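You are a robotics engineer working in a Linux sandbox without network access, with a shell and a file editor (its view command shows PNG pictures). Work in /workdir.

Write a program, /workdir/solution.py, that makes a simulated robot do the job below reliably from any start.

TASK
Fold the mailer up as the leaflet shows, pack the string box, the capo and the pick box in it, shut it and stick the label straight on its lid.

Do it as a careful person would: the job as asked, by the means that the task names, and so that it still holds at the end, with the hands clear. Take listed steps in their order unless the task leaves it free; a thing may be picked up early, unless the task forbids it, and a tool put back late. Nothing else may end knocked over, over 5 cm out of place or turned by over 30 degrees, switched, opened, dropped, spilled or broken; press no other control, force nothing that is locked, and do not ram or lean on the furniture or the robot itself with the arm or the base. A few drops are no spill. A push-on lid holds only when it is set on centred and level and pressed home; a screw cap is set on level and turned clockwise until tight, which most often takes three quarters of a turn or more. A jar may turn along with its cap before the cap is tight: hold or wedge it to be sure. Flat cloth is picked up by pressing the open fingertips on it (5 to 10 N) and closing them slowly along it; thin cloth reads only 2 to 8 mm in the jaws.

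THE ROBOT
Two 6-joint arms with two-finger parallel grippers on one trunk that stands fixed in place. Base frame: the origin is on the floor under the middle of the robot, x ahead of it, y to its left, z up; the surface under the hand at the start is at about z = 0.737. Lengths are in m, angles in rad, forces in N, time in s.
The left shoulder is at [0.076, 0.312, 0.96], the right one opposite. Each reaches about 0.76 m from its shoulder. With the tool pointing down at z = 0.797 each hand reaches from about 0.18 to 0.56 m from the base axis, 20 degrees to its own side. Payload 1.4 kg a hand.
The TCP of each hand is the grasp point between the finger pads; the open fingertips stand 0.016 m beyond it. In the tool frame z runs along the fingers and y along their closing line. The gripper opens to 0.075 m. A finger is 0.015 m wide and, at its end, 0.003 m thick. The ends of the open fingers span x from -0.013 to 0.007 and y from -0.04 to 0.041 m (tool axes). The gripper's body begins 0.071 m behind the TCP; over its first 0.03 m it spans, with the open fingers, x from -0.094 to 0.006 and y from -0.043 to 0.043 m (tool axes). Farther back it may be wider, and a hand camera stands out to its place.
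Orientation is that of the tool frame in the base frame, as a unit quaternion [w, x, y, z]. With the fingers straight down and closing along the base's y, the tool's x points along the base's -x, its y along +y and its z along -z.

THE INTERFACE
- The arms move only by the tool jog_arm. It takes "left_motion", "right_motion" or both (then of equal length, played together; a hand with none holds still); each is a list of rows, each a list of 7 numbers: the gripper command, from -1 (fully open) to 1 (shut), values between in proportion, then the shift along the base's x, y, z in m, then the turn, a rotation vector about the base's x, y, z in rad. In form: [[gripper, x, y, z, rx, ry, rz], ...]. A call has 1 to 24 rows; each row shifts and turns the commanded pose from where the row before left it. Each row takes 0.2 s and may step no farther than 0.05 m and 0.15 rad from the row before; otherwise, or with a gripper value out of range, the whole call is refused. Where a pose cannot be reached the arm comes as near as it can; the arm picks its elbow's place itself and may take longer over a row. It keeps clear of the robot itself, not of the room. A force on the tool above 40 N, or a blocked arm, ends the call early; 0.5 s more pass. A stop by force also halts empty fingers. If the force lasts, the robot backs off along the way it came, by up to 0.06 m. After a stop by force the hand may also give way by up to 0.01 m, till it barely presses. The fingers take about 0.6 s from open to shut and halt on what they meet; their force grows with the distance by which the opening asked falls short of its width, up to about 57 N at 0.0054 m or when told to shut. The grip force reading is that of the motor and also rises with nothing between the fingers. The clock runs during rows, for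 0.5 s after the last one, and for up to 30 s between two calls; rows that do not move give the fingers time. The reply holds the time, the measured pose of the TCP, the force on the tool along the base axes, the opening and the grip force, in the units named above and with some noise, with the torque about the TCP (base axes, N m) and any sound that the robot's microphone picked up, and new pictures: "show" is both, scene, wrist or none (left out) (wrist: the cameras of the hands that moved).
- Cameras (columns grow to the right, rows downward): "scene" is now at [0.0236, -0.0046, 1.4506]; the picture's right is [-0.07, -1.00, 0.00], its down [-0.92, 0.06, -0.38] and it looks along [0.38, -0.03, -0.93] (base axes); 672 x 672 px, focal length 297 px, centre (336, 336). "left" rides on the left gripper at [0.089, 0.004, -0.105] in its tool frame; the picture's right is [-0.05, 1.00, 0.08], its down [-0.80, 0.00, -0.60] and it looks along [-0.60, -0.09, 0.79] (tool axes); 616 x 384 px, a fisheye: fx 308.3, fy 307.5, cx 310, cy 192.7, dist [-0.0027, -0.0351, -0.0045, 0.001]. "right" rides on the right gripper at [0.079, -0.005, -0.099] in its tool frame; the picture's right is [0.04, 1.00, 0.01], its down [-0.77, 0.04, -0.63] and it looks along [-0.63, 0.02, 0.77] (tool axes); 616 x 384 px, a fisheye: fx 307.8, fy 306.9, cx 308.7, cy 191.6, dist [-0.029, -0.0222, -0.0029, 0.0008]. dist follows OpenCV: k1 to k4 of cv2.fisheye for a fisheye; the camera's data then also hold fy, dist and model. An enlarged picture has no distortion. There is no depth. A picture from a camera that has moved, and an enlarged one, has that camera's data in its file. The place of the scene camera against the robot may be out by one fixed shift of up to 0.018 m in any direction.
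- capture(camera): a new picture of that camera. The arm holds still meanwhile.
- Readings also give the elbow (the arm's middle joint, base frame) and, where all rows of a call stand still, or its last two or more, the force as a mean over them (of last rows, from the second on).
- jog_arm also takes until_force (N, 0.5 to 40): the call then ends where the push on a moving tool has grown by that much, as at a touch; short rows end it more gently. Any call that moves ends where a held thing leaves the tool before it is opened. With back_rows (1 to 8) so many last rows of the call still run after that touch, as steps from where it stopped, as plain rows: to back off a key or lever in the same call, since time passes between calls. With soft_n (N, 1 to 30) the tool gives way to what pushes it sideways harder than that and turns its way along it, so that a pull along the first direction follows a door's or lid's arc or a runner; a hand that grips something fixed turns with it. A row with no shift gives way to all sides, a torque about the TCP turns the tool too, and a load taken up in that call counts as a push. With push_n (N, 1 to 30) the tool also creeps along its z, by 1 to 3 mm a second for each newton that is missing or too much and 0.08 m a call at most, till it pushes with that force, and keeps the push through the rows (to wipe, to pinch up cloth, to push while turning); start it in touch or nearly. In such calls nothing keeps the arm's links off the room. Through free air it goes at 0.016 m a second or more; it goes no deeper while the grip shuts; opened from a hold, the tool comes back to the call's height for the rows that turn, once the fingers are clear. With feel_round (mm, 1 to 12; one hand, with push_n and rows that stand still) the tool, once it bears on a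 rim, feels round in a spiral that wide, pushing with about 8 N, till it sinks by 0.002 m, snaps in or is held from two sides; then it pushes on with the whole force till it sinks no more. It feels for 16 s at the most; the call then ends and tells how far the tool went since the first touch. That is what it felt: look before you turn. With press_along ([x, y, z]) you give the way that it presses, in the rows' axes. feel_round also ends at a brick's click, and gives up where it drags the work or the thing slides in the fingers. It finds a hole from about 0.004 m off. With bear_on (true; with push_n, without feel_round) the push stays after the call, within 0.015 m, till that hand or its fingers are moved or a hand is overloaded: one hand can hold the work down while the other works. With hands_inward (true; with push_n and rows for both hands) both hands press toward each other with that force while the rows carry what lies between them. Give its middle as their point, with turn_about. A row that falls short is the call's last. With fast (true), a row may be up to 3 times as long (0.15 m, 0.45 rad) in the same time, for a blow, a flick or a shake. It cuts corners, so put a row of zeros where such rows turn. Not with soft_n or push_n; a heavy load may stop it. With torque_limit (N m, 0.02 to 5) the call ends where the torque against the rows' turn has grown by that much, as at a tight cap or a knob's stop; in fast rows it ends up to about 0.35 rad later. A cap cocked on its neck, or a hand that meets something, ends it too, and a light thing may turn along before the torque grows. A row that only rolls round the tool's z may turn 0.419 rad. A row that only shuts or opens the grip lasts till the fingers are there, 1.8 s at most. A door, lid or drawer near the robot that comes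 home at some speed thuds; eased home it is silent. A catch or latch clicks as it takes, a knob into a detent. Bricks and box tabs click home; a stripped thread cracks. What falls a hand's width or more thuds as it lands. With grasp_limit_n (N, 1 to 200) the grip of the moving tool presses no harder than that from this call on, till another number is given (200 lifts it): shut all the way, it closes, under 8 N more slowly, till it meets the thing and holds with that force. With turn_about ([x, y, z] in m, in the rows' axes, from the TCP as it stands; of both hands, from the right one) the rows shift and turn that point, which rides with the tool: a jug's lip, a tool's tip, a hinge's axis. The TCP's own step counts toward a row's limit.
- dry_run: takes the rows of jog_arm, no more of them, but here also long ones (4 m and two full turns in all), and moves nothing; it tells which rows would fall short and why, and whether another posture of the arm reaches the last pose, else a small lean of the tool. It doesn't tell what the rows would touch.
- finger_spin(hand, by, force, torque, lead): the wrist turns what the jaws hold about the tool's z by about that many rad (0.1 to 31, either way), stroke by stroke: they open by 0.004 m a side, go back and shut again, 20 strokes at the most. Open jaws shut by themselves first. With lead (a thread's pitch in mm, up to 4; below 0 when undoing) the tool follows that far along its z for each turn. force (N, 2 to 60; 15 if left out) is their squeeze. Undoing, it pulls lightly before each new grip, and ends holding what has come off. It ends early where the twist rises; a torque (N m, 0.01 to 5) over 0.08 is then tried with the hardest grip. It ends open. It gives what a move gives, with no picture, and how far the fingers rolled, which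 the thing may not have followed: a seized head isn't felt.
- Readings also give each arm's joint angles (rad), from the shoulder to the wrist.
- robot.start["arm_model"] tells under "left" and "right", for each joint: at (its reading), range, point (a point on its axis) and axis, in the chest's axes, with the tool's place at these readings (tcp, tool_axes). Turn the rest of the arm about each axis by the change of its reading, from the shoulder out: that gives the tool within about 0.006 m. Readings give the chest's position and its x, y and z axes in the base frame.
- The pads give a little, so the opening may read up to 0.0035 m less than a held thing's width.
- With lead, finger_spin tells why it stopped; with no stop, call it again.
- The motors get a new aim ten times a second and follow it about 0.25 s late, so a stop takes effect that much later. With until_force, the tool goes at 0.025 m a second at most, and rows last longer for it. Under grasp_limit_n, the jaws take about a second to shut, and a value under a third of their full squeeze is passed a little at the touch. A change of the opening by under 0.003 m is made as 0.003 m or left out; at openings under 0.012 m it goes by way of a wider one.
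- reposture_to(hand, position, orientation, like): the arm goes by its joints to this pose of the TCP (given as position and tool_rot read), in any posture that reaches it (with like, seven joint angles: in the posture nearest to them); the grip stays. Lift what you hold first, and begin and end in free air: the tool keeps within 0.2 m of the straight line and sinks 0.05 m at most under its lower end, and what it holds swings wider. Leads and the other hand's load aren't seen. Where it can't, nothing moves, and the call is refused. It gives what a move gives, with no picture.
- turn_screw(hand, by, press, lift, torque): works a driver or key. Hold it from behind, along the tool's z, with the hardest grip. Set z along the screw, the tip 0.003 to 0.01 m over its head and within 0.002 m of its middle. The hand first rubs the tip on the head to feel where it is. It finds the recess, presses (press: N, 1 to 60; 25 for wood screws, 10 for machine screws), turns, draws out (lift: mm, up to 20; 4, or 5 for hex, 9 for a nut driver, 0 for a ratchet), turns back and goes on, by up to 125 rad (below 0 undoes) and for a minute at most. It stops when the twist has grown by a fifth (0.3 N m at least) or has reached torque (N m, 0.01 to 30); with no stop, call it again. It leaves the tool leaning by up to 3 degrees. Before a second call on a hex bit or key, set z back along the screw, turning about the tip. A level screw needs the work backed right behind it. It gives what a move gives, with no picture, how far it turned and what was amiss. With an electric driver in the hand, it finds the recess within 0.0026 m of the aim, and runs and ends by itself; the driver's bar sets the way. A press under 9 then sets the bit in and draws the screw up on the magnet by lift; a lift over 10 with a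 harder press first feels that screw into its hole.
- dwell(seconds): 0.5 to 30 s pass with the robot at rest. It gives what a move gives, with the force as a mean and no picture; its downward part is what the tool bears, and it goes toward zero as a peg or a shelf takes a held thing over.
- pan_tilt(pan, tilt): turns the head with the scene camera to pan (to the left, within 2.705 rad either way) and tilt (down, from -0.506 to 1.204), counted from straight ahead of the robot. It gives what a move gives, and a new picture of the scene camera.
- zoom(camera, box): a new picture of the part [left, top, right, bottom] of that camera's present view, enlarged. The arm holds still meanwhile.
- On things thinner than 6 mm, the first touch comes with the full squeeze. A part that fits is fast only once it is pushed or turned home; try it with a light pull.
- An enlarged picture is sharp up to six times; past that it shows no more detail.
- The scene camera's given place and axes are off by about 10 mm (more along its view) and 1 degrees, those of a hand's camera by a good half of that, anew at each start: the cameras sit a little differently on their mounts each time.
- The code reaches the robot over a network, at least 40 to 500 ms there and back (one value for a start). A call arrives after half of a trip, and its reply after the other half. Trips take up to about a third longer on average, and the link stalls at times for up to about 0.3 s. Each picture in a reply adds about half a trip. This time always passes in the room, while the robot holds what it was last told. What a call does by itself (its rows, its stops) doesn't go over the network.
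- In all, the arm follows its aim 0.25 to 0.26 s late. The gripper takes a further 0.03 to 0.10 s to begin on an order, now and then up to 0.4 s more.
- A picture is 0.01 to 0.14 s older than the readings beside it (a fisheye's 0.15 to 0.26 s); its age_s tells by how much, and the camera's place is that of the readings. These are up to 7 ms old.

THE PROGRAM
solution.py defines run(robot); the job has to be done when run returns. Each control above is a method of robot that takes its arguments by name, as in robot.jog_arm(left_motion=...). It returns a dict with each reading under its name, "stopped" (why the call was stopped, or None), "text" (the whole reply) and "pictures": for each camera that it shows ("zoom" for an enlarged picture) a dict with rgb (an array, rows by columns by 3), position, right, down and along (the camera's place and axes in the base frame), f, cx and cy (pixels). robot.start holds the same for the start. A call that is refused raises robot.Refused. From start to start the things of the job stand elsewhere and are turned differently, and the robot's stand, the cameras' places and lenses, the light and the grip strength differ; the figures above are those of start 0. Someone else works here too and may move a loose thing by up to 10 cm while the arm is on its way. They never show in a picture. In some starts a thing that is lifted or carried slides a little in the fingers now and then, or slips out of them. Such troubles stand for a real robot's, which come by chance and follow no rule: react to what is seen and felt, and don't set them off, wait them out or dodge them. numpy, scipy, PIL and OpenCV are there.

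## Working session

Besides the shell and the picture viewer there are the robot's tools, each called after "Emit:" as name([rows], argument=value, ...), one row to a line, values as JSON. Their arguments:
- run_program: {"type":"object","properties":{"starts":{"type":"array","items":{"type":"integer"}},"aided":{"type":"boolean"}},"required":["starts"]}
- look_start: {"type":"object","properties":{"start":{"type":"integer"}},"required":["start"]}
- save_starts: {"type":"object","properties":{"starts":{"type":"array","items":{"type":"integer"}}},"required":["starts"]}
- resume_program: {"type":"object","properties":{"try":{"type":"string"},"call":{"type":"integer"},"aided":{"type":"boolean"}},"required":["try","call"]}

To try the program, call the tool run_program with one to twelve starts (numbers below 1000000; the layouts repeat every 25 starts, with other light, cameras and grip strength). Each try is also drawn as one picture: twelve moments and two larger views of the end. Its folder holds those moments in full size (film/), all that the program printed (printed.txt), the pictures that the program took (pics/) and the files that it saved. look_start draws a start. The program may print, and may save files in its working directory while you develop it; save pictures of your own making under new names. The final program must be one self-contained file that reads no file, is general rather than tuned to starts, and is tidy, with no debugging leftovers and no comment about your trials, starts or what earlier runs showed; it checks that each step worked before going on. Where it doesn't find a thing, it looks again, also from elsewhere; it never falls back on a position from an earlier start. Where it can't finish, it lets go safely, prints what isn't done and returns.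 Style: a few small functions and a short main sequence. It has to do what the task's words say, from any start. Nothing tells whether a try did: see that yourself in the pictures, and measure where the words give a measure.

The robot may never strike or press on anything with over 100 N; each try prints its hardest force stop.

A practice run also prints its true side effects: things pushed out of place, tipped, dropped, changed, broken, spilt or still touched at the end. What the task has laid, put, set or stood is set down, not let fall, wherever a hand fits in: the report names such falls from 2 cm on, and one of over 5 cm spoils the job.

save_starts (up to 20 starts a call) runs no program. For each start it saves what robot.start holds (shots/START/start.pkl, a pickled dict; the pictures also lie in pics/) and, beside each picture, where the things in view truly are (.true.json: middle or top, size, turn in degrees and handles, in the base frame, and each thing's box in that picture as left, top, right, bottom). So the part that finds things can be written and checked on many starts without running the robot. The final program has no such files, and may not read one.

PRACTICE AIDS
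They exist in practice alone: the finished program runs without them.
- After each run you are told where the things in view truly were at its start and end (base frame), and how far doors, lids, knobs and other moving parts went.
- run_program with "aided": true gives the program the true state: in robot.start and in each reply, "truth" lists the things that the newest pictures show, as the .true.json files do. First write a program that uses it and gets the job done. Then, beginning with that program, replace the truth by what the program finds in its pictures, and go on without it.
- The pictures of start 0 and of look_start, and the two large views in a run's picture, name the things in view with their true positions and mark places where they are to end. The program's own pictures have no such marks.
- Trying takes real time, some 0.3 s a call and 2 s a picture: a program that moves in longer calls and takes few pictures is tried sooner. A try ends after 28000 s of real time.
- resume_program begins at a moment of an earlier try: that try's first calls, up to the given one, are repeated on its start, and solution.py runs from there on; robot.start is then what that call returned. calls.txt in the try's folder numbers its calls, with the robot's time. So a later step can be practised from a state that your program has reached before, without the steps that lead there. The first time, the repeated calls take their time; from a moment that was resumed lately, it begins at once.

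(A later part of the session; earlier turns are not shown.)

```bash
cd /workdir && cat src/d_world.py
```

```text
# ---------------------------------------------------------------- what the pictures tell

def hand_blocks(gap):
    """Corners of the convex blocks that make up a hand, from the point between the fingertips (m)."""
    def block(*slices):
        return A([(x, y, z) for z, xs, ys in slices for x in xs for y in ys]) / 1000
    g = gap * 500
    return [block((0, (-6, 7), (s * g, s * (g + 2.5))), (-20, (-21, 7), (s * g, s * (g + 6))),
                  (-72, (-80, 7), (s * g, s * (g + 26))), (-87, (-90, 7), (s * g, s * (g + 26)))) for s in (1, -1)] + [
        block((-85, (-93, 9), (-max(45, g + 28), max(45, g + 28))), (-112, (-93, 9), (-45, 45))),
        block((-112, (-75, -9), (-33, 33)), (-215, (-75, -9), (-33, 33))),
        block((-140, (-12, -10), (-7, 7)), (-152, (-12, -10), (-7, 7)), (-120, (85, 87), (-7, 7)), (-135, (95, 97), (-7, 7))),
        block((-108, (70, 112), (-22, 22)), (-152, (70, 112), (-22, 22)))]


HAND_CORNERS, CORNER_SPREAD = (np.concatenate(hand_blocks(gap))[np.r_[8:16, 24:64]] for gap in (0, 0.075))
CORNER_SPREAD = (CORNER_SPREAD - HAND_CORNERS) / 0.075


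class World:
    """A running estimate, with its covariance, of the arms' and cameras' errors and of the mailer's state."""

    OFFSET = {"left": slice(0, 6), "right": slice(6, 12)}           # joint offsets
    PLAY = {"left": slice(12, 18), "right": slice(18, 24)}          # the joints' play in the newest picture
    MOUNT = {"left": slice(24, 30), "right": slice(30, 36), "scene": slice(36, 42)}
    BOX = slice(42, 48)                                             # x, y, z, two tilts, yaw
    STAND = {"left": slice(48, 54), "right": slice(54, 60)}         # shift and turn of a whole arm
    FOLDS = slice(60, 60 + len(CREASES))
    HOME = {"left": A([0.4, 0.28, 0.8]), "right": A([0.4, -0.28, 0.8])}     # where the readings are truest

    def __init__(self, arms):
        self.arms = arms
        joints, mount, stand = rad([0.5, 0.5, 0.5, 2, 2, 2.2]), [0.004, 0.004, 0.008] + [0.007] * 3, [0.0025] * 3 + [0.005, 0.005, 0]
        spread = np.r_[joints, joints, np.zeros(12), mount, mount, 0.012, 0.012, 0.018, [0.015] * 3, np.zeros(6), stand, stand, np.zeros(len(CREASES))]
        self.x, ties = np.zeros(len(spread)), np.eye(len(spread))
        for hand, arm in arms.items():
            q = arm.inverse(self.HOME[hand], DOWN)
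            p, _, points, axes = arm.forward(q)
            lever = np.cross(axes, points - p).T
            ties[self.STAND[hand], self.OFFSET[hand]][:3] = lever
            self.x[self.STAND[hand]] = [*(lever @ arm.sag(q)), -0.0035 * SIDE[hand], -0.011, 0]
        self.P = ties * (spread ** 2 + 1e-12) @ ties.T

    def reset(self, index, value, spread):
        self.x[index] = value
        self.P[index, :] = self.P[:, index] = 0
        k = np.arange(len(self.x))[index]
        self.P[k, k] = np.square(spread) + 1e-12

    def loosen(self, shift=0.004, turn=2.0):
        """Allow for the mailer having slid on the table."""
        k = self.BOX.start + A([0, 1, 5])
        self.P[k, k] += A([shift, shift, rad(turn)]) ** 2

    def expect(self, spread, **degrees):
        for name, angle in degrees.items():
            self.reset(self.FOLDS.start + CREASES.index(name), rad(angle), rad(spread))

    def angle(self, name):
        return np.degrees(self.x[self.FOLDS][CREASES.index(name)])

    def box(self, x=None):
        b = (self.x if x is None else x)[self.BOX]
        return rot([0, 0, b[5]]) @ rot([b[3], b[4], 0]), b[:3].copy()

    def panels(self, x=None):
        return fold((self.x if x is None else x)[self.FOLDS], *self.box(x))

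    def card(self, without=(), **degrees):
        """Points all over the mailer, as it is and on the way to these crease angles."""
        now = self.x[self.FOLDS]
        later = [rad(degrees[name]) if name in degrees else angle for name, angle in zip(CREASES, now)]
        return np.concatenate([PANEL_POINTS[name] @ R.T + t for angles in np.linspace(now, later, 6 if degrees else 1)
                               for name, (R, t) in fold(angles, *self.box()).items() if name not in without])

    def true_pose(self, hand, q, p, R, x=None, bend=None):
        """Where something that rides on a hand truly is, given where the readings put it."""
        x = self.x if x is None else x
        arm = self.arms[hand]
        p0, R0 = arm.forward(q)[:2]
        p1, R1 = arm.forward(q + x[self.OFFSET[hand]] + x[self.PLAY[hand]] + (arm.sag(q) if bend is None else bend))[:2]
        home, shift, turn = self.HOME[hand], x[self.STAND[hand]][:3], rot(x[self.STAND[hand]][3:])
        return home + shift + turn @ (p1 + R1 @ R0.T @ (p - p0) - home), turn @ R1 @ R0.T @ R

    def joints_for(self, hand, p, R, force):
        """The joint commands that bring the fingertips to true poses and make them press, but for the arm's weight."""
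        home, shift, turn = self.HOME[hand], self.x[self.STAND[hand]][:3], rot(self.x[self.STAND[hand]][3:])
        q = self.arms[hand].inverse(home + (p - home - shift) @ turn, turn.T @ R)
        return q + self.arms[hand].give(q, force) - self.x[self.OFFSET[hand]]

    def aim(self, view, x=None):
        """Put a picture's camera where it truly was."""
        x = self.x if x is None else x
        p, R = view.told
        if view.name in HANDS:
            p, R = self.true_pose(view.name, view.q[view.name], p, R, x, view.bend)
        mount = x[self.MOUNT[view.name]]
        view.p, view.R = p + R @ mount[:3], R @ rot(mount[3:])
        return view

    def update(self, measure, active, weigh):
        """One step of an iterated Kalman filter; self.prior holds the belief before the measurement."""
        x0, P0 = self.prior
        miss = measure(self.x)
        J = np.zeros((len(miss), len(x0)))
        for k in active:
            J[:, k] = (measure(self.x + 1e-5 * (np.arange(len(x0)) == k)) - miss) / 1e-5
        step = np.zeros(len(x0))
        for _ in range(5):
            Jw = J.T * weigh(miss + J @ step)
            P = np.linalg.solve(np.eye(len(x0)) + P0 @ Jw @ J, P0)
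            step = x0 - self.x - P @ Jw @ (miss + J @ (x0 - self.x))
        self.x, self.P = self.x + step, (P + P.T) / 2
        return miss + J @ step

    def free(self, *slices):
        """The numbers in these parts of the state that are not known exactly."""
        k = np.concatenate([np.arange(len(self.x))[s] for s in slices])
        return k[np.diag(self.prior[1])[k] > 1e-10]

    def edges(self, x=None):
        """Points, directions and outward normals of the edge samples, and their panels' normals."""
        moves = list(self.panels(x).values())
        R, t = A([m[0] for m in moves])[EDGE_PANEL], A([m[1] for m in moves])[EDGE_PANEL]
        way = np.einsum("nij,nj->ni", R, EDGE_WAY)
        return np.einsum("nij,nj->ni", R, EDGE_POINT) + t, way, np.cross(way, R[:, :, 2]), R[:, :, 2]

    def card_along(self, origin, X):
        """For the rays from origin through X: how far along (X is at 1) they first meet a panel, and which."""
        best, which = np.full(len(X), np.inf), np.full(len(X), -1)
        for k, (name, (R, t)) in enumerate(self.panels().items()):
            o, d = (origin - t) @ R, (X - origin) @ R
            s = (CARD / 2000 - o[2]) / np.where(np.abs(d[:, 2]) < 1e-9, 1e-9, d[:, 2])
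            hit, poly = (o[:2] + s[:, None] * d[:, :2]) * 1000, A(PANELS[name][3], float)
            a, b = poly[None], np.roll(poly, -1, 0)[None]
            u, v = hit[:, :1], hit[:, 1:]
            crossed = ((a[..., 1] > v) != (b[..., 1] > v)) & (
                u < a[..., 0] + (v - a[..., 1]) * (b[..., 0] - a[..., 0]) / (b[..., 1] - a[..., 1] + 1e-9))
            nearer = (crossed.sum(1) % 2 == 1) & (s > 0) & (s < best)
            best[nearer], which[nearer] = s[nearer], k
        return best, which

    def hand_mask(self, view):
        """The pixels of a picture that the hands and wrists may cover."""
        mask = np.zeros(view.rgb.shape[:2], np.uint8)
        for hand in HANDS:
            points = self.arms[hand].forward(view.q[hand] + self.x[self.OFFSET[hand]])[2] + self.x[self.STAND[hand]][:3]
            p, R = self.true_pose(hand, view.q[hand], *view.tools[hand])
            blocks = [p + b @ R.T for b in hand_blocks(view.gap[hand])[:3 if hand == view.name else None]]
            if hand != view.name:
                cube = A([(x, y, z) for x in (-1, 1) for y in (-1, 1) for z in (-1, 1)]) * 0.036
                blocks += [np.r_[points[j] + cube, points[j + 1] + cube] for j in (2, 3, 4)]
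            for b in blocks:
                if (((b - view.p) @ view.R[:, 2]) > 0.005).all():
                    uv = np.clip(view.project(b), -5000, 5000)
                    cv2.fillConvexPoly(mask, cv2.convexHull(uv.astype(np.int32)), 1)
        return cv2.dilate(mask, np.ones((7, 7), np.uint8))

    def outline_in(self, view):
        """The mailer's edges in a picture: pixel, outward normal, height on the cut face, visibility, backdrop."""
        X, way, out, normal = self.edges()
        uv = self.aim(view).project(X)
        along = unit(view.project(X + way * 1e-3) - uv + 1e-9)
        n = np.c_[along[:, 1], -along[:, 0]]
        n *= np.sign(((view.project(X + out * 1e-3) - uv) * n).sum(1) + 1e-9)[:, None]
        sight = unit(view.p - X)
        facing = (normal * sight).sum(1)
        lift = np.where((out * sight).sum(1) > 0, -1 * EDGE_CREASE, 1) * np.sign(facing) * CARD / 2000
        reach = np.linalg.norm(view.p - X, axis=1)
        hidden = (1 - self.card_along(view.p, X - out * 1e-3)[0]) * reach > 0.004
        behind = self.card_along(view.p, view.p + view.ray(uv + n * 0.003 * view.f[0] / reach[:, None]))[1]
        visible = view.sees(uv) & ~hidden & (np.abs(facing) > 0.12) & (sample(self.hand_mask(view), uv) == 0)
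        return view.project(X + normal * lift[:, None]), n, lift, visible, behind

    def see(self, view, reaches=(10, 6, 4, 2.5, 2), least=0.55):
        """Fit the mailer's outline to a picture; gives the share of its visible edge that was found."""
        own = [self.MOUNT[view.name]]
        if view.name in HANDS:
            self.reset(self.PLAY[view.name], 0, rad([0.15, 0.08, 0.08, 0.2, 0.15, 0.3]))
            own += [self.OFFSET[view.name], self.STAND[view.name], self.PLAY[view.name]]
        self.prior = self.x.copy(), self.P.copy()
        active, brown = self.free(*own, self.BOX, self.FOLDS), brownness(view.rgb)
        if view.shift is not None:
            self.x[own[0]][3:] += view.shift
        for reach in reaches:
            uv, n, lift, visible, behind = self.outline_in(view)
            visible &= behind < 0
            s = np.arange(-reach, reach + 0.1, 0.25)
            inner, outer = (sample(brown, uv[:, None] + n[:, None] * (s + side)[:, None]) for side in (-1, 1))
            best = (inner - outer).argmax(1)
            found = visible & ((inner - outer).max(1) > 0.1) & (best > 0) & (best < len(s) - 1)
            target = uv + n * (s[best] - 0.2)[:, None]

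            def measure(x):
                X, _, _, normal = self.edges(x)
                return ((self.aim(view, x).project(X + normal * lift[:, None]) - target) * n).sum(1)[found]
            miss = self.update(measure, active, lambda r: 0.5 / (1 + (r / (reach / 3)) ** 2) ** 2)
        found[found] = np.abs(miss) < 1.3
        view.marks = uv, visible, found
        share = found.sum() / max(visible.sum(), 40)
        if share < least:
            self.x, self.P = self.prior
        self.aim(view)
        return share

    def search_turn(self, view):
        """The turn of a camera that best lays the mailer's outline on the picture."""
        uv, n, _, visible, behind = self.outline_in(view)
        use = visible & (behind < 0)
        brown, d = cv2.GaussianBlur(brownness(view.rgb), (0, 0), 2), view.ray(uv[use])
        shifts = np.stack(np.meshgrid(*[np.arange(-42, 43, 3)] * 2), -1).reshape(-1, 1, 2)
        options = []
        for roll in rad(np.arange(-6, 7, 2)):
            at = view.project(view.p + d @ rot(view.R[:, 2] * roll)) + shifts
            score = np.clip(sample(brown, at - n[use] * 4) - sample(brown, at + n[use] * 4), -0.1, 0.35).mean(1)
            du, dv = shifts[score.argmax(), 0] / view.f
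            options.append((score.max(), dv, -du, -roll))
        return A(max(options)[1:])

    def search_box(self, view, far, turn):
        """Move the mailer on the table to where its outline best fits a picture."""
        _, _, _, visible, behind = self.outline_in(view)
        use = visible & (behind < 0)
        X, _, out, _ = (a[use] for a in self.edges())
        brown, middle = cv2.GaussianBlur(brownness(view.rgb), (0, 0), 2), self.box()[1]
        shifts = A([(x, y, 0) for x, y in product(np.arange(-far, far + 1e-6, 0.004), repeat=2)])
        options = []
        for yaw in rad(np.arange(-turn, turn + 1, 2)):
            inner, outer = (sample(brown, view.project((X + out * side - middle) @ rot(UP * yaw).T + middle + shifts[:, None]))
                            for side in (-0.005, 0.005))
            score = np.clip(inner - outer, -0.1, 0.35).sum(1)
            options.append((score.max(), *shifts[score.argmax()], 0, 0, yaw))
        self.x[self.BOX] += max(options)[1:]
        self.loosen(0.01, 3)

    def see_fingertips(self, views):
        """Tie a hand's camera to its open fingertips, from those pictures that show them against the card."""
        view = views[-1]
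        p, R = view.tools[view.name]
        tips = A([p + R @ [0.0065, s * (view.gap[view.name] / 2 + 0.002), 0] for s in (-1, 1)])

        def predict(x):
            mount = x[self.MOUNT[view.name]]
            view.p, view.R = view.told[0] + view.told[1] @ mount[:3], view.told[1] @ rot(mount[3:])
            return view.project(tips)
        found = []
        for uv in predict(self.x):
            window = uv + A([(du, dv) for du in (-22, 0, 22) for dv in (-22, 0, 22)])
            clear = [v for v in views if (self.card_along(self.aim(v).p, v.p + v.ray(window))[1] >= 0).all()]
            found.append(np.median([find_fingertip(v.rgb, uv) for v in clear], axis=0) if clear else [np.nan] * 2)
        found = A(found)
        use = ~np.isnan(found)
        self.prior = self.x.copy(), self.P.copy()
        self.update(lambda x: (predict(x) - found)[use], self.free(self.MOUNT[view.name]), lambda r: 2 / (1 + (r / 8) ** 2))
        return use.all()


def find_fingertip(rgb, uv):
    """The top of the dark finger near uv, seen against card."""
    u, v = np.round(uv).astype(int) - 22
    crop = rgb[v:v + 52, u:u + 44].astype(np.float32)
    red = cv2.resize(cv2.GaussianBlur(crop[..., 0] * 1.5 - crop[..., 2], (0, 0), 0.6), None, fx=4, fy=4, interpolation=cv2.INTER_CUBIC)
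    dark = red < (np.percentile(red[-40:], 10) + np.median(red[:40])) / 2
    _, labels, stats, _ = cv2.connectedComponentsWithStats(dark.astype(np.uint8))
    rows, cols = np.nonzero(labels == 1 + stats[1:, cv2.CC_STAT_AREA].argmax())
    return A([u + (cols[rows < rows.min() + 5].mean() + 0.5) / 4 - 0.5, v + rows.min() / 4 - 0.5])


class View(Camera):
    """A picture together with the robot's readings at that moment."""

    def __init__(self, picture, name, readings, arms):
        super().__init__(picture)
        self.name, self.told, self.shift = name, (self.p, self.R), None
        self.q = {h: A(readings[h + "_joint angles"])[JOINTS] for h in HANDS}
        self.gap = {h: readings[h + "_finger_gap"] for h in HANDS}
        self.tools = {h: read_pose(readings, h) for h in HANDS}
        self.bend = arms[name].sag(self.q[name]) if name in HANDS else None


def read_pose(readings, hand):
    R = Rotation.from_quat(np.roll(readings[hand + "_tool_rot"], -1)).as_matrix()
    return A(readings[hand + "_position"]) + R @ TIP, R
```

```bash
cd /workdir && cat src/e_rig.py
```

```text
# ---------------------------------------------------------------- moving

OPEN = 0.075


class Pose(NamedTuple):
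    """A waypoint: the point between the fingertips, the tool's axes, the opening and the force to press with."""
    p: np.ndarray
    R: np.ndarray
    gap: float = 0.0
    force: np.ndarray = np.zeros(3)

    def toward(self, other, share):
        return Pose(self.p + (other.p - self.p) * share, rot(rotvec(other.R @ self.R.T) * share) @ self.R,
                    other.gap, self.force + (other.force - self.force) * share)

    def moved(self, by=0.0, **changes):
        return self._replace(p=self.p + by, **changes)


class Rig:
    """The robot, moved by true fingertip poses."""

    sounds = ""

    def __init__(self, robot):
        self.robot, self.now = robot, dict(robot.start)
        self.arms = {h: Arm(self.now, h) for h in HANDS}
        self.world = World(self.arms)
        self.sent = {h: read_pose(self.now, h) for h in HANDS}      # the command, as the readings would give it
        self.goal = {h: Pose(*self.sent[h], OPEN) for h in HANDS}   # where the fingertips are meant to be
        self.obstacles = {"robot": (A([0, 0, 0.868]), np.eye(3), A([0.185, 0.5, 0.035]))}    # middle, axes, half size
        self.swing = {"left": 1.1, "right": 0.1}                    # how far out the arms turn to rest
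        self.trim = {h: np.zeros(3) for h in HANDS}                 # what is added to make up for friction

    def call(self, control, **arguments):
        self.now.update(getattr(self.robot, control)(**arguments))
        self.sounds += "".join(re.findall(r"heard:.*", self.now["text"]))
        return self.now

    def heard(self, sound):
        """How often this was heard since the last asking."""
        count, self.sounds = self.sounds.count(sound), ""
        return count

    def gap(self, hand):
        return self.now[hand + "_finger_gap"]

    def joints(self, hand):
        return A(self.now[hand + "_joint angles"])[JOINTS]

    def pose(self, hand):
        self.world.reset(self.world.PLAY[hand], 0, 0)
        return self.world.true_pose(hand, self.joints(hand), *read_pose(self.now, hand))

    def lag(self, hand):
        """How far the fingertips stay behind the command: what they press with."""
        return self.sent[hand][0] - read_pose(self.now, hand)[0]

    def command_for(self, hand, pose):
        """The command that brings the fingertips to a true pose and makes them press as wanted."""
        arm, q = self.arms[hand], self.world.joints_for(hand, pose.p, pose.R, pose.force)
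        q -= arm.sag(q)
        if arm.slack(q) < -0.03:
            raise Trouble(f"the {hand} hand cannot reach {np.round(pose.p, 3).tolist()}")
        return arm.forward(np.clip(q, arm.range[:, 0] + 0.01, arm.range[:, 1] - 0.01))[:2]

    def interpolate(self, ways, step, turn, last):
        """Cut the hands' ways into steps that they take together."""
        steps = {h: [] for h in ways}
        for k in range(max(map(len, ways.values()))):
            to = {h: way[min(k, len(way) - 1)] for h, way in ways.items()}
            n = max(max((np.linalg.norm(to[h].p - last[h].p) + 0.002 * np.linalg.norm(to[h].force - last[h].force)) / step,
                        np.linalg.norm(rotvec(to[h].R @ last[h].R.T)) / turn, k == 0 or to[h].gap != last[h].gap) for h in ways)
            for h in ways:
                steps[h] += [last[h].toward(to[h], s) for s in np.linspace(0, 1, int(np.ceil(n - 1e-3)) + 1)[1:]]
            last = to
        return steps

    def rows(self, hand, poses):
        """The rows that take a hand's command through these poses."""
        rows = []
        for pose, (p1, R1) in [(pose, self.command_for(hand, pose.moved(self.trim[hand]))) for pose in poses]:
            p0, R0 = self.sent[hand]
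            shift, spin = p1 - R1 @ TIP - (p0 - R0 @ TIP), rotvec(R1 @ R0.T)
            shift, spin = shift / max(1, np.linalg.norm(shift) / 0.0499), spin / max(1, np.linalg.norm(spin) / 0.1499)
            self.sent[hand], self.goal[hand] = (p0 - R0 @ TIP + shift + rot(spin) @ R0 @ TIP, rot(spin) @ R0), pose
            rows.append([float(n) for n in (1 - 2 * pose.gap / OPEN, *shift, *spin)])
        return rows

    def move(self, ways, step=0.035, turn=0.13, wait=0, **options):
        """Take the hands along their waypoints. A stop takes both hands' commands back to where they are."""
        steps = {h: way + way[-1:] * wait for h, way in self.interpolate(ways, step, turn, self.goal).items()}
        while any(steps.values()):
            self.call("jog_arm", **{h + "_motion": self.rows(h, way[:24]) for h, way in steps.items()}, **options)
            done, stopped = 24, self.now["stopped"]
            if stopped or "out of reach" in self.now["text"]:
                meant = dict(self.goal)
                for h in HANDS:
                    if stopped or h + " hand out of reach" in self.now["text"]:
                        self.sent[h], self.goal[h] = read_pose(self.now, h), Pose(*self.pose(h), meant[h].gap)
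                        self.trim[h] = np.zeros(3)
                slip = re.search(r"row (\d+).*left the tool", stopped or "")
                if not slip:
                    raise Trouble("an arm was stopped on its way")
                done = int(slip[1])
                self.move({h: [steps[h][done - 1] if h in steps else meant[h]] for h in HANDS}, step=0.015)
            steps = {h: way[done:] for h, way in steps.items()}

    def shift(self, hand, by, **options):
        self.move({hand: [self.goal[hand].moved(by, force=np.zeros(3))]}, **options)

    def push(self, hand, way, **options):
        """Move a hand that pushes the card, while the hand that holds the card down pushes back."""
        hold = self.goal[OTHER[hand]]
        self.move({hand: way, OTHER[hand]: [hold.moved(force=hold.force * UP - 0.8 * pose.force * LEVEL) for pose in way]}, **options)

    def settle(self, *hands, within=0.0008):
        """Make up for the joints' friction, in free air."""
        for _ in range(4):
            miss = {h: self.goal[h].p - self.pose(h)[0] for h in hands}
            miss = {h: m for h, m in miss.items() if np.linalg.norm(m) > within}
            if not miss:
                return
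            for h in miss:
                self.trim[h] = np.clip(self.trim[h] + miss[h], -0.008, 0.008)
            self.move({h: [self.goal[h]] for h in miss})

    def track(self, hand, way, stride=0.014, most=0.03):
        """Push card along waypoints while the other hand holds against it. Gives what is left of the way."""
        other, path = OTHER[hand], self.interpolate({hand: way}, stride / 8, 0.035, self.goal)[hand]
        places, (p0, R0) = A([pose.p for pose in path]), self.pose(other)
        reached, stalls, drift = 0, 0, np.zeros(3)
        while reached < len(path) - 2 and stalls < 4:
            aim = min(reached + 8, len(path) - 1)
            self.push(hand, [path[aim].moved(drift)], step=stride / 1.5)
            p1, R1 = self.pose(other)
            drift = (p1 - p0 + np.cross(rotvec(R1 @ R0.T) * UP, places[aim] - p0) * (self.gap(other) > 0.001)) * LEVEL
            trim = self.trim[hand] + 0.8 * (self.goal[hand].p - self.pose(hand)[0])
            self.trim[hand] = trim / max(1, np.linalg.norm(trim) / most)
            misses = np.linalg.norm(places[reached:aim + 1] + drift - self.pose(hand)[0], axis=1)
            gain = (misses - 1e-4 * np.arange(len(misses))).argmin()
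            reached, stalls = reached + gain, 0 if gain else stalls + 1
            self.watch(hand, drift)
        self.world.x[self.world.BOX][:3] += (self.pose(other)[0] - p0) * LEVEL
        return np.linalg.norm(places[-1] + drift - self.pose(hand)[0])

    def watch(self, hand, drift):
        pass

    def rate(self, hand, options, card, tips):
        """Cost, least room and ball centres of a hand's options (dislike, waypoints), leaving the other arm out."""
        arm, first = self.arms[hand], 0 if tips else 2
        p, R, gap, force = (A([[pose[k] for pose in way] for _, way in options]) for k in range(4))
        q, sent = arm.inverse(p, R), self.world.joints_for(hand, p, R, force)
        slack, centres = np.minimum(arm.slack(q), arm.slack(sent)).min(1), arm.balls(q, gap)
        c, r = centres[:, :, first:], RADII[first:]
        lowest = (R[:, :, 2] @ HAND_CORNERS.T + gap[..., None] * (R[:, :, 2] @ CORNER_SPREAD.T)).min(2) + p[..., 2]
        room = 2 * (lowest - self.at(0, 0, 4)[2])
        for middle, axes, half in self.obstacles.values():
            beyond = np.abs((centres - middle) @ axes) - half
            room = np.minimum(room, (np.linalg.norm(np.maximum(beyond, 0), axis=3) + np.minimum(beyond.max(3), 0) - RADII).min(2))
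        near = (cKDTree(card).query(c, distance_upper_bound=0.06)[0] - r).min(2)
        cost = A([o[0] for o in options]) + short(room, 0.02, 0.006).max(1) + short(near, 0.008, 0.005).sum(1) + short(slack, 0.2, 0.07)
        return np.where(slack > 0.01, cost, np.inf), room.min(1), np.stack([centres, arm.balls(sent, gap)], 2)

    def best(self, options, cards=None, tips=False):
        """Of each hand's options (dislike, waypoints) those that together are least disliked and least crowded."""
        one, two = sorted(HANDS, key=lambda h: len(options.get(h, ())))
        cards = {**dict.fromkeys(HANDS, self.world.card()), **(cards or {})}
        (cost1, room1, balls1), (cost2, room2, balls2) = (
            self.rate(h, options[h], cards[h], tips) if h in options else
            (np.zeros(1), np.ones(1), self.rate(h, [(0, [self.goal[h]])], cards[h], tips)[2]) for h in (one, two))
        least, room = np.inf, -1
        for i in np.argsort(cost1)[:30]:
            for rivals in np.array_split(np.argsort(cost2), 1 + len(cost2) // 100):
                rivals = rivals[cost1[i] + cost2[rivals] < least]
                if not len(rivals):
                    break
                apart = distance_apart(balls1[i], balls2[rivals])
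                cost = cost1[i] + cost2[rivals] + short(apart, 0.04, 0.006)
                if cost.min() < least:
                    j = rivals[cost.argmin()]
                    least, choice, room = cost.min(), {one: i, two: j}, min(room1[i], room2[j], apart[cost.argmin()])
        if room < -0.003:
            raise Trouble("the arms have no room for this move")
        self.verdict = least, room, choice
        return {h: options[h][choice[h]][1] for h in options}

    def travel(self, targets):
        """Take the hands to these poses through free air."""
        def ways(hand):
            arm, a, b = self.arms[hand], self.goal[hand], targets[hand]
            q0, q1 = arm.inverse(a.p, a.R), arm.inverse(b.p, b.R)
            for lift, aside, fold_in in product((0, 0.07, 0.15, 0.25, 0.4, 0.6), (0, 0.15, 0.35), (0, 0.5, 1)):
                detour = A([-aside, -lift * (1 + fold_in), lift * fold_in * 1.2, 0, 0, 0])
                q = q0 + np.outer([0, 0, 0.15, 0.3, 0.5, 0.7, 0.85, 1, 1], q1 - q0) + np.outer([0.5, *[1] * 7, 0.5], detour)
                q = np.clip(q, arm.range[:, 0] + 0.13, arm.range[:, 1] - 0.13)
                yield 4 * np.abs(detour).sum(), [Pose(p, R, b.gap) for p, R in zip(*arm.forward(q)[:2])] + [b]
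        self.move(self.best({h: list(ways(h)) for h in targets}, tips=True), step=0.045, turn=0.145)

    def parked(self, hand, share=1.0):
        """A pose out of the head's sight of the table, as far to the side as there is room."""
        turn = rot(-UP * SIDE[hand] * self.swing[hand] * share)
        return Pose(self.arms[hand].points[0] * LEVEL + turn @ [0.235, 0, 0.95], turn @ DOWN, OPEN)

    def park(self, share=1.0):
        self.travel({h: self.parked(h, share) for h in HANDS})

    def view(self, name):
        self.call("dwell", seconds=0.5)
        return View(self.call("capture", camera=name)["pictures"][name], name, self.now, self.arms)

    def close_view(self, centre, half):
        """An enlarged picture of the scene around a point."""
        head = self.head
        head.p, head.R = head.told
        uv, size = head.project(centre), head.f[0] * half / ((centre - head.p) @ head.R[:, 2])
        corner = np.clip(uv - size, 0, A(head.rgb.shape[1::-1]) - 1 - 2 * size).astype(int)
        box = [int(n) for n in (*corner, *(corner + int(2 * size)))]
        return View(self.call("zoom", camera="scene", box=box)["pictures"]["zoom"], "scene", self.now, self.arms)

    def turn_head(self, pan, tilt):
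        self.head = View(self.call("pan_tilt", pan=pan, tilt=tilt)["pictures"]["scene"], "scene", self.now, self.arms)
        return self.head

    # Places and ways in the mailer's frame (mm, degrees).

    def at(self, u, v, w=0):
        R, t = self.world.box()
        return t + R @ A([u, v, w]) / 1000

    def way(self, u, v, w=0):
        return self.world.box()[0] @ unit([u, v, w])

    def follow(self, way, box):
        """Waypoints that were laid out for the mailer's earlier place, taken along to where it is now."""
        R, t = self.world.box()
        turn = R @ box[0].T
        return [Pose(t + turn @ (pose.p - box[1]), turn @ pose.R, pose.gap, turn @ pose.force) for pose in way]

    def local(self, p):
        R, t = self.world.box()
        return (p - t) @ R * 1000
```

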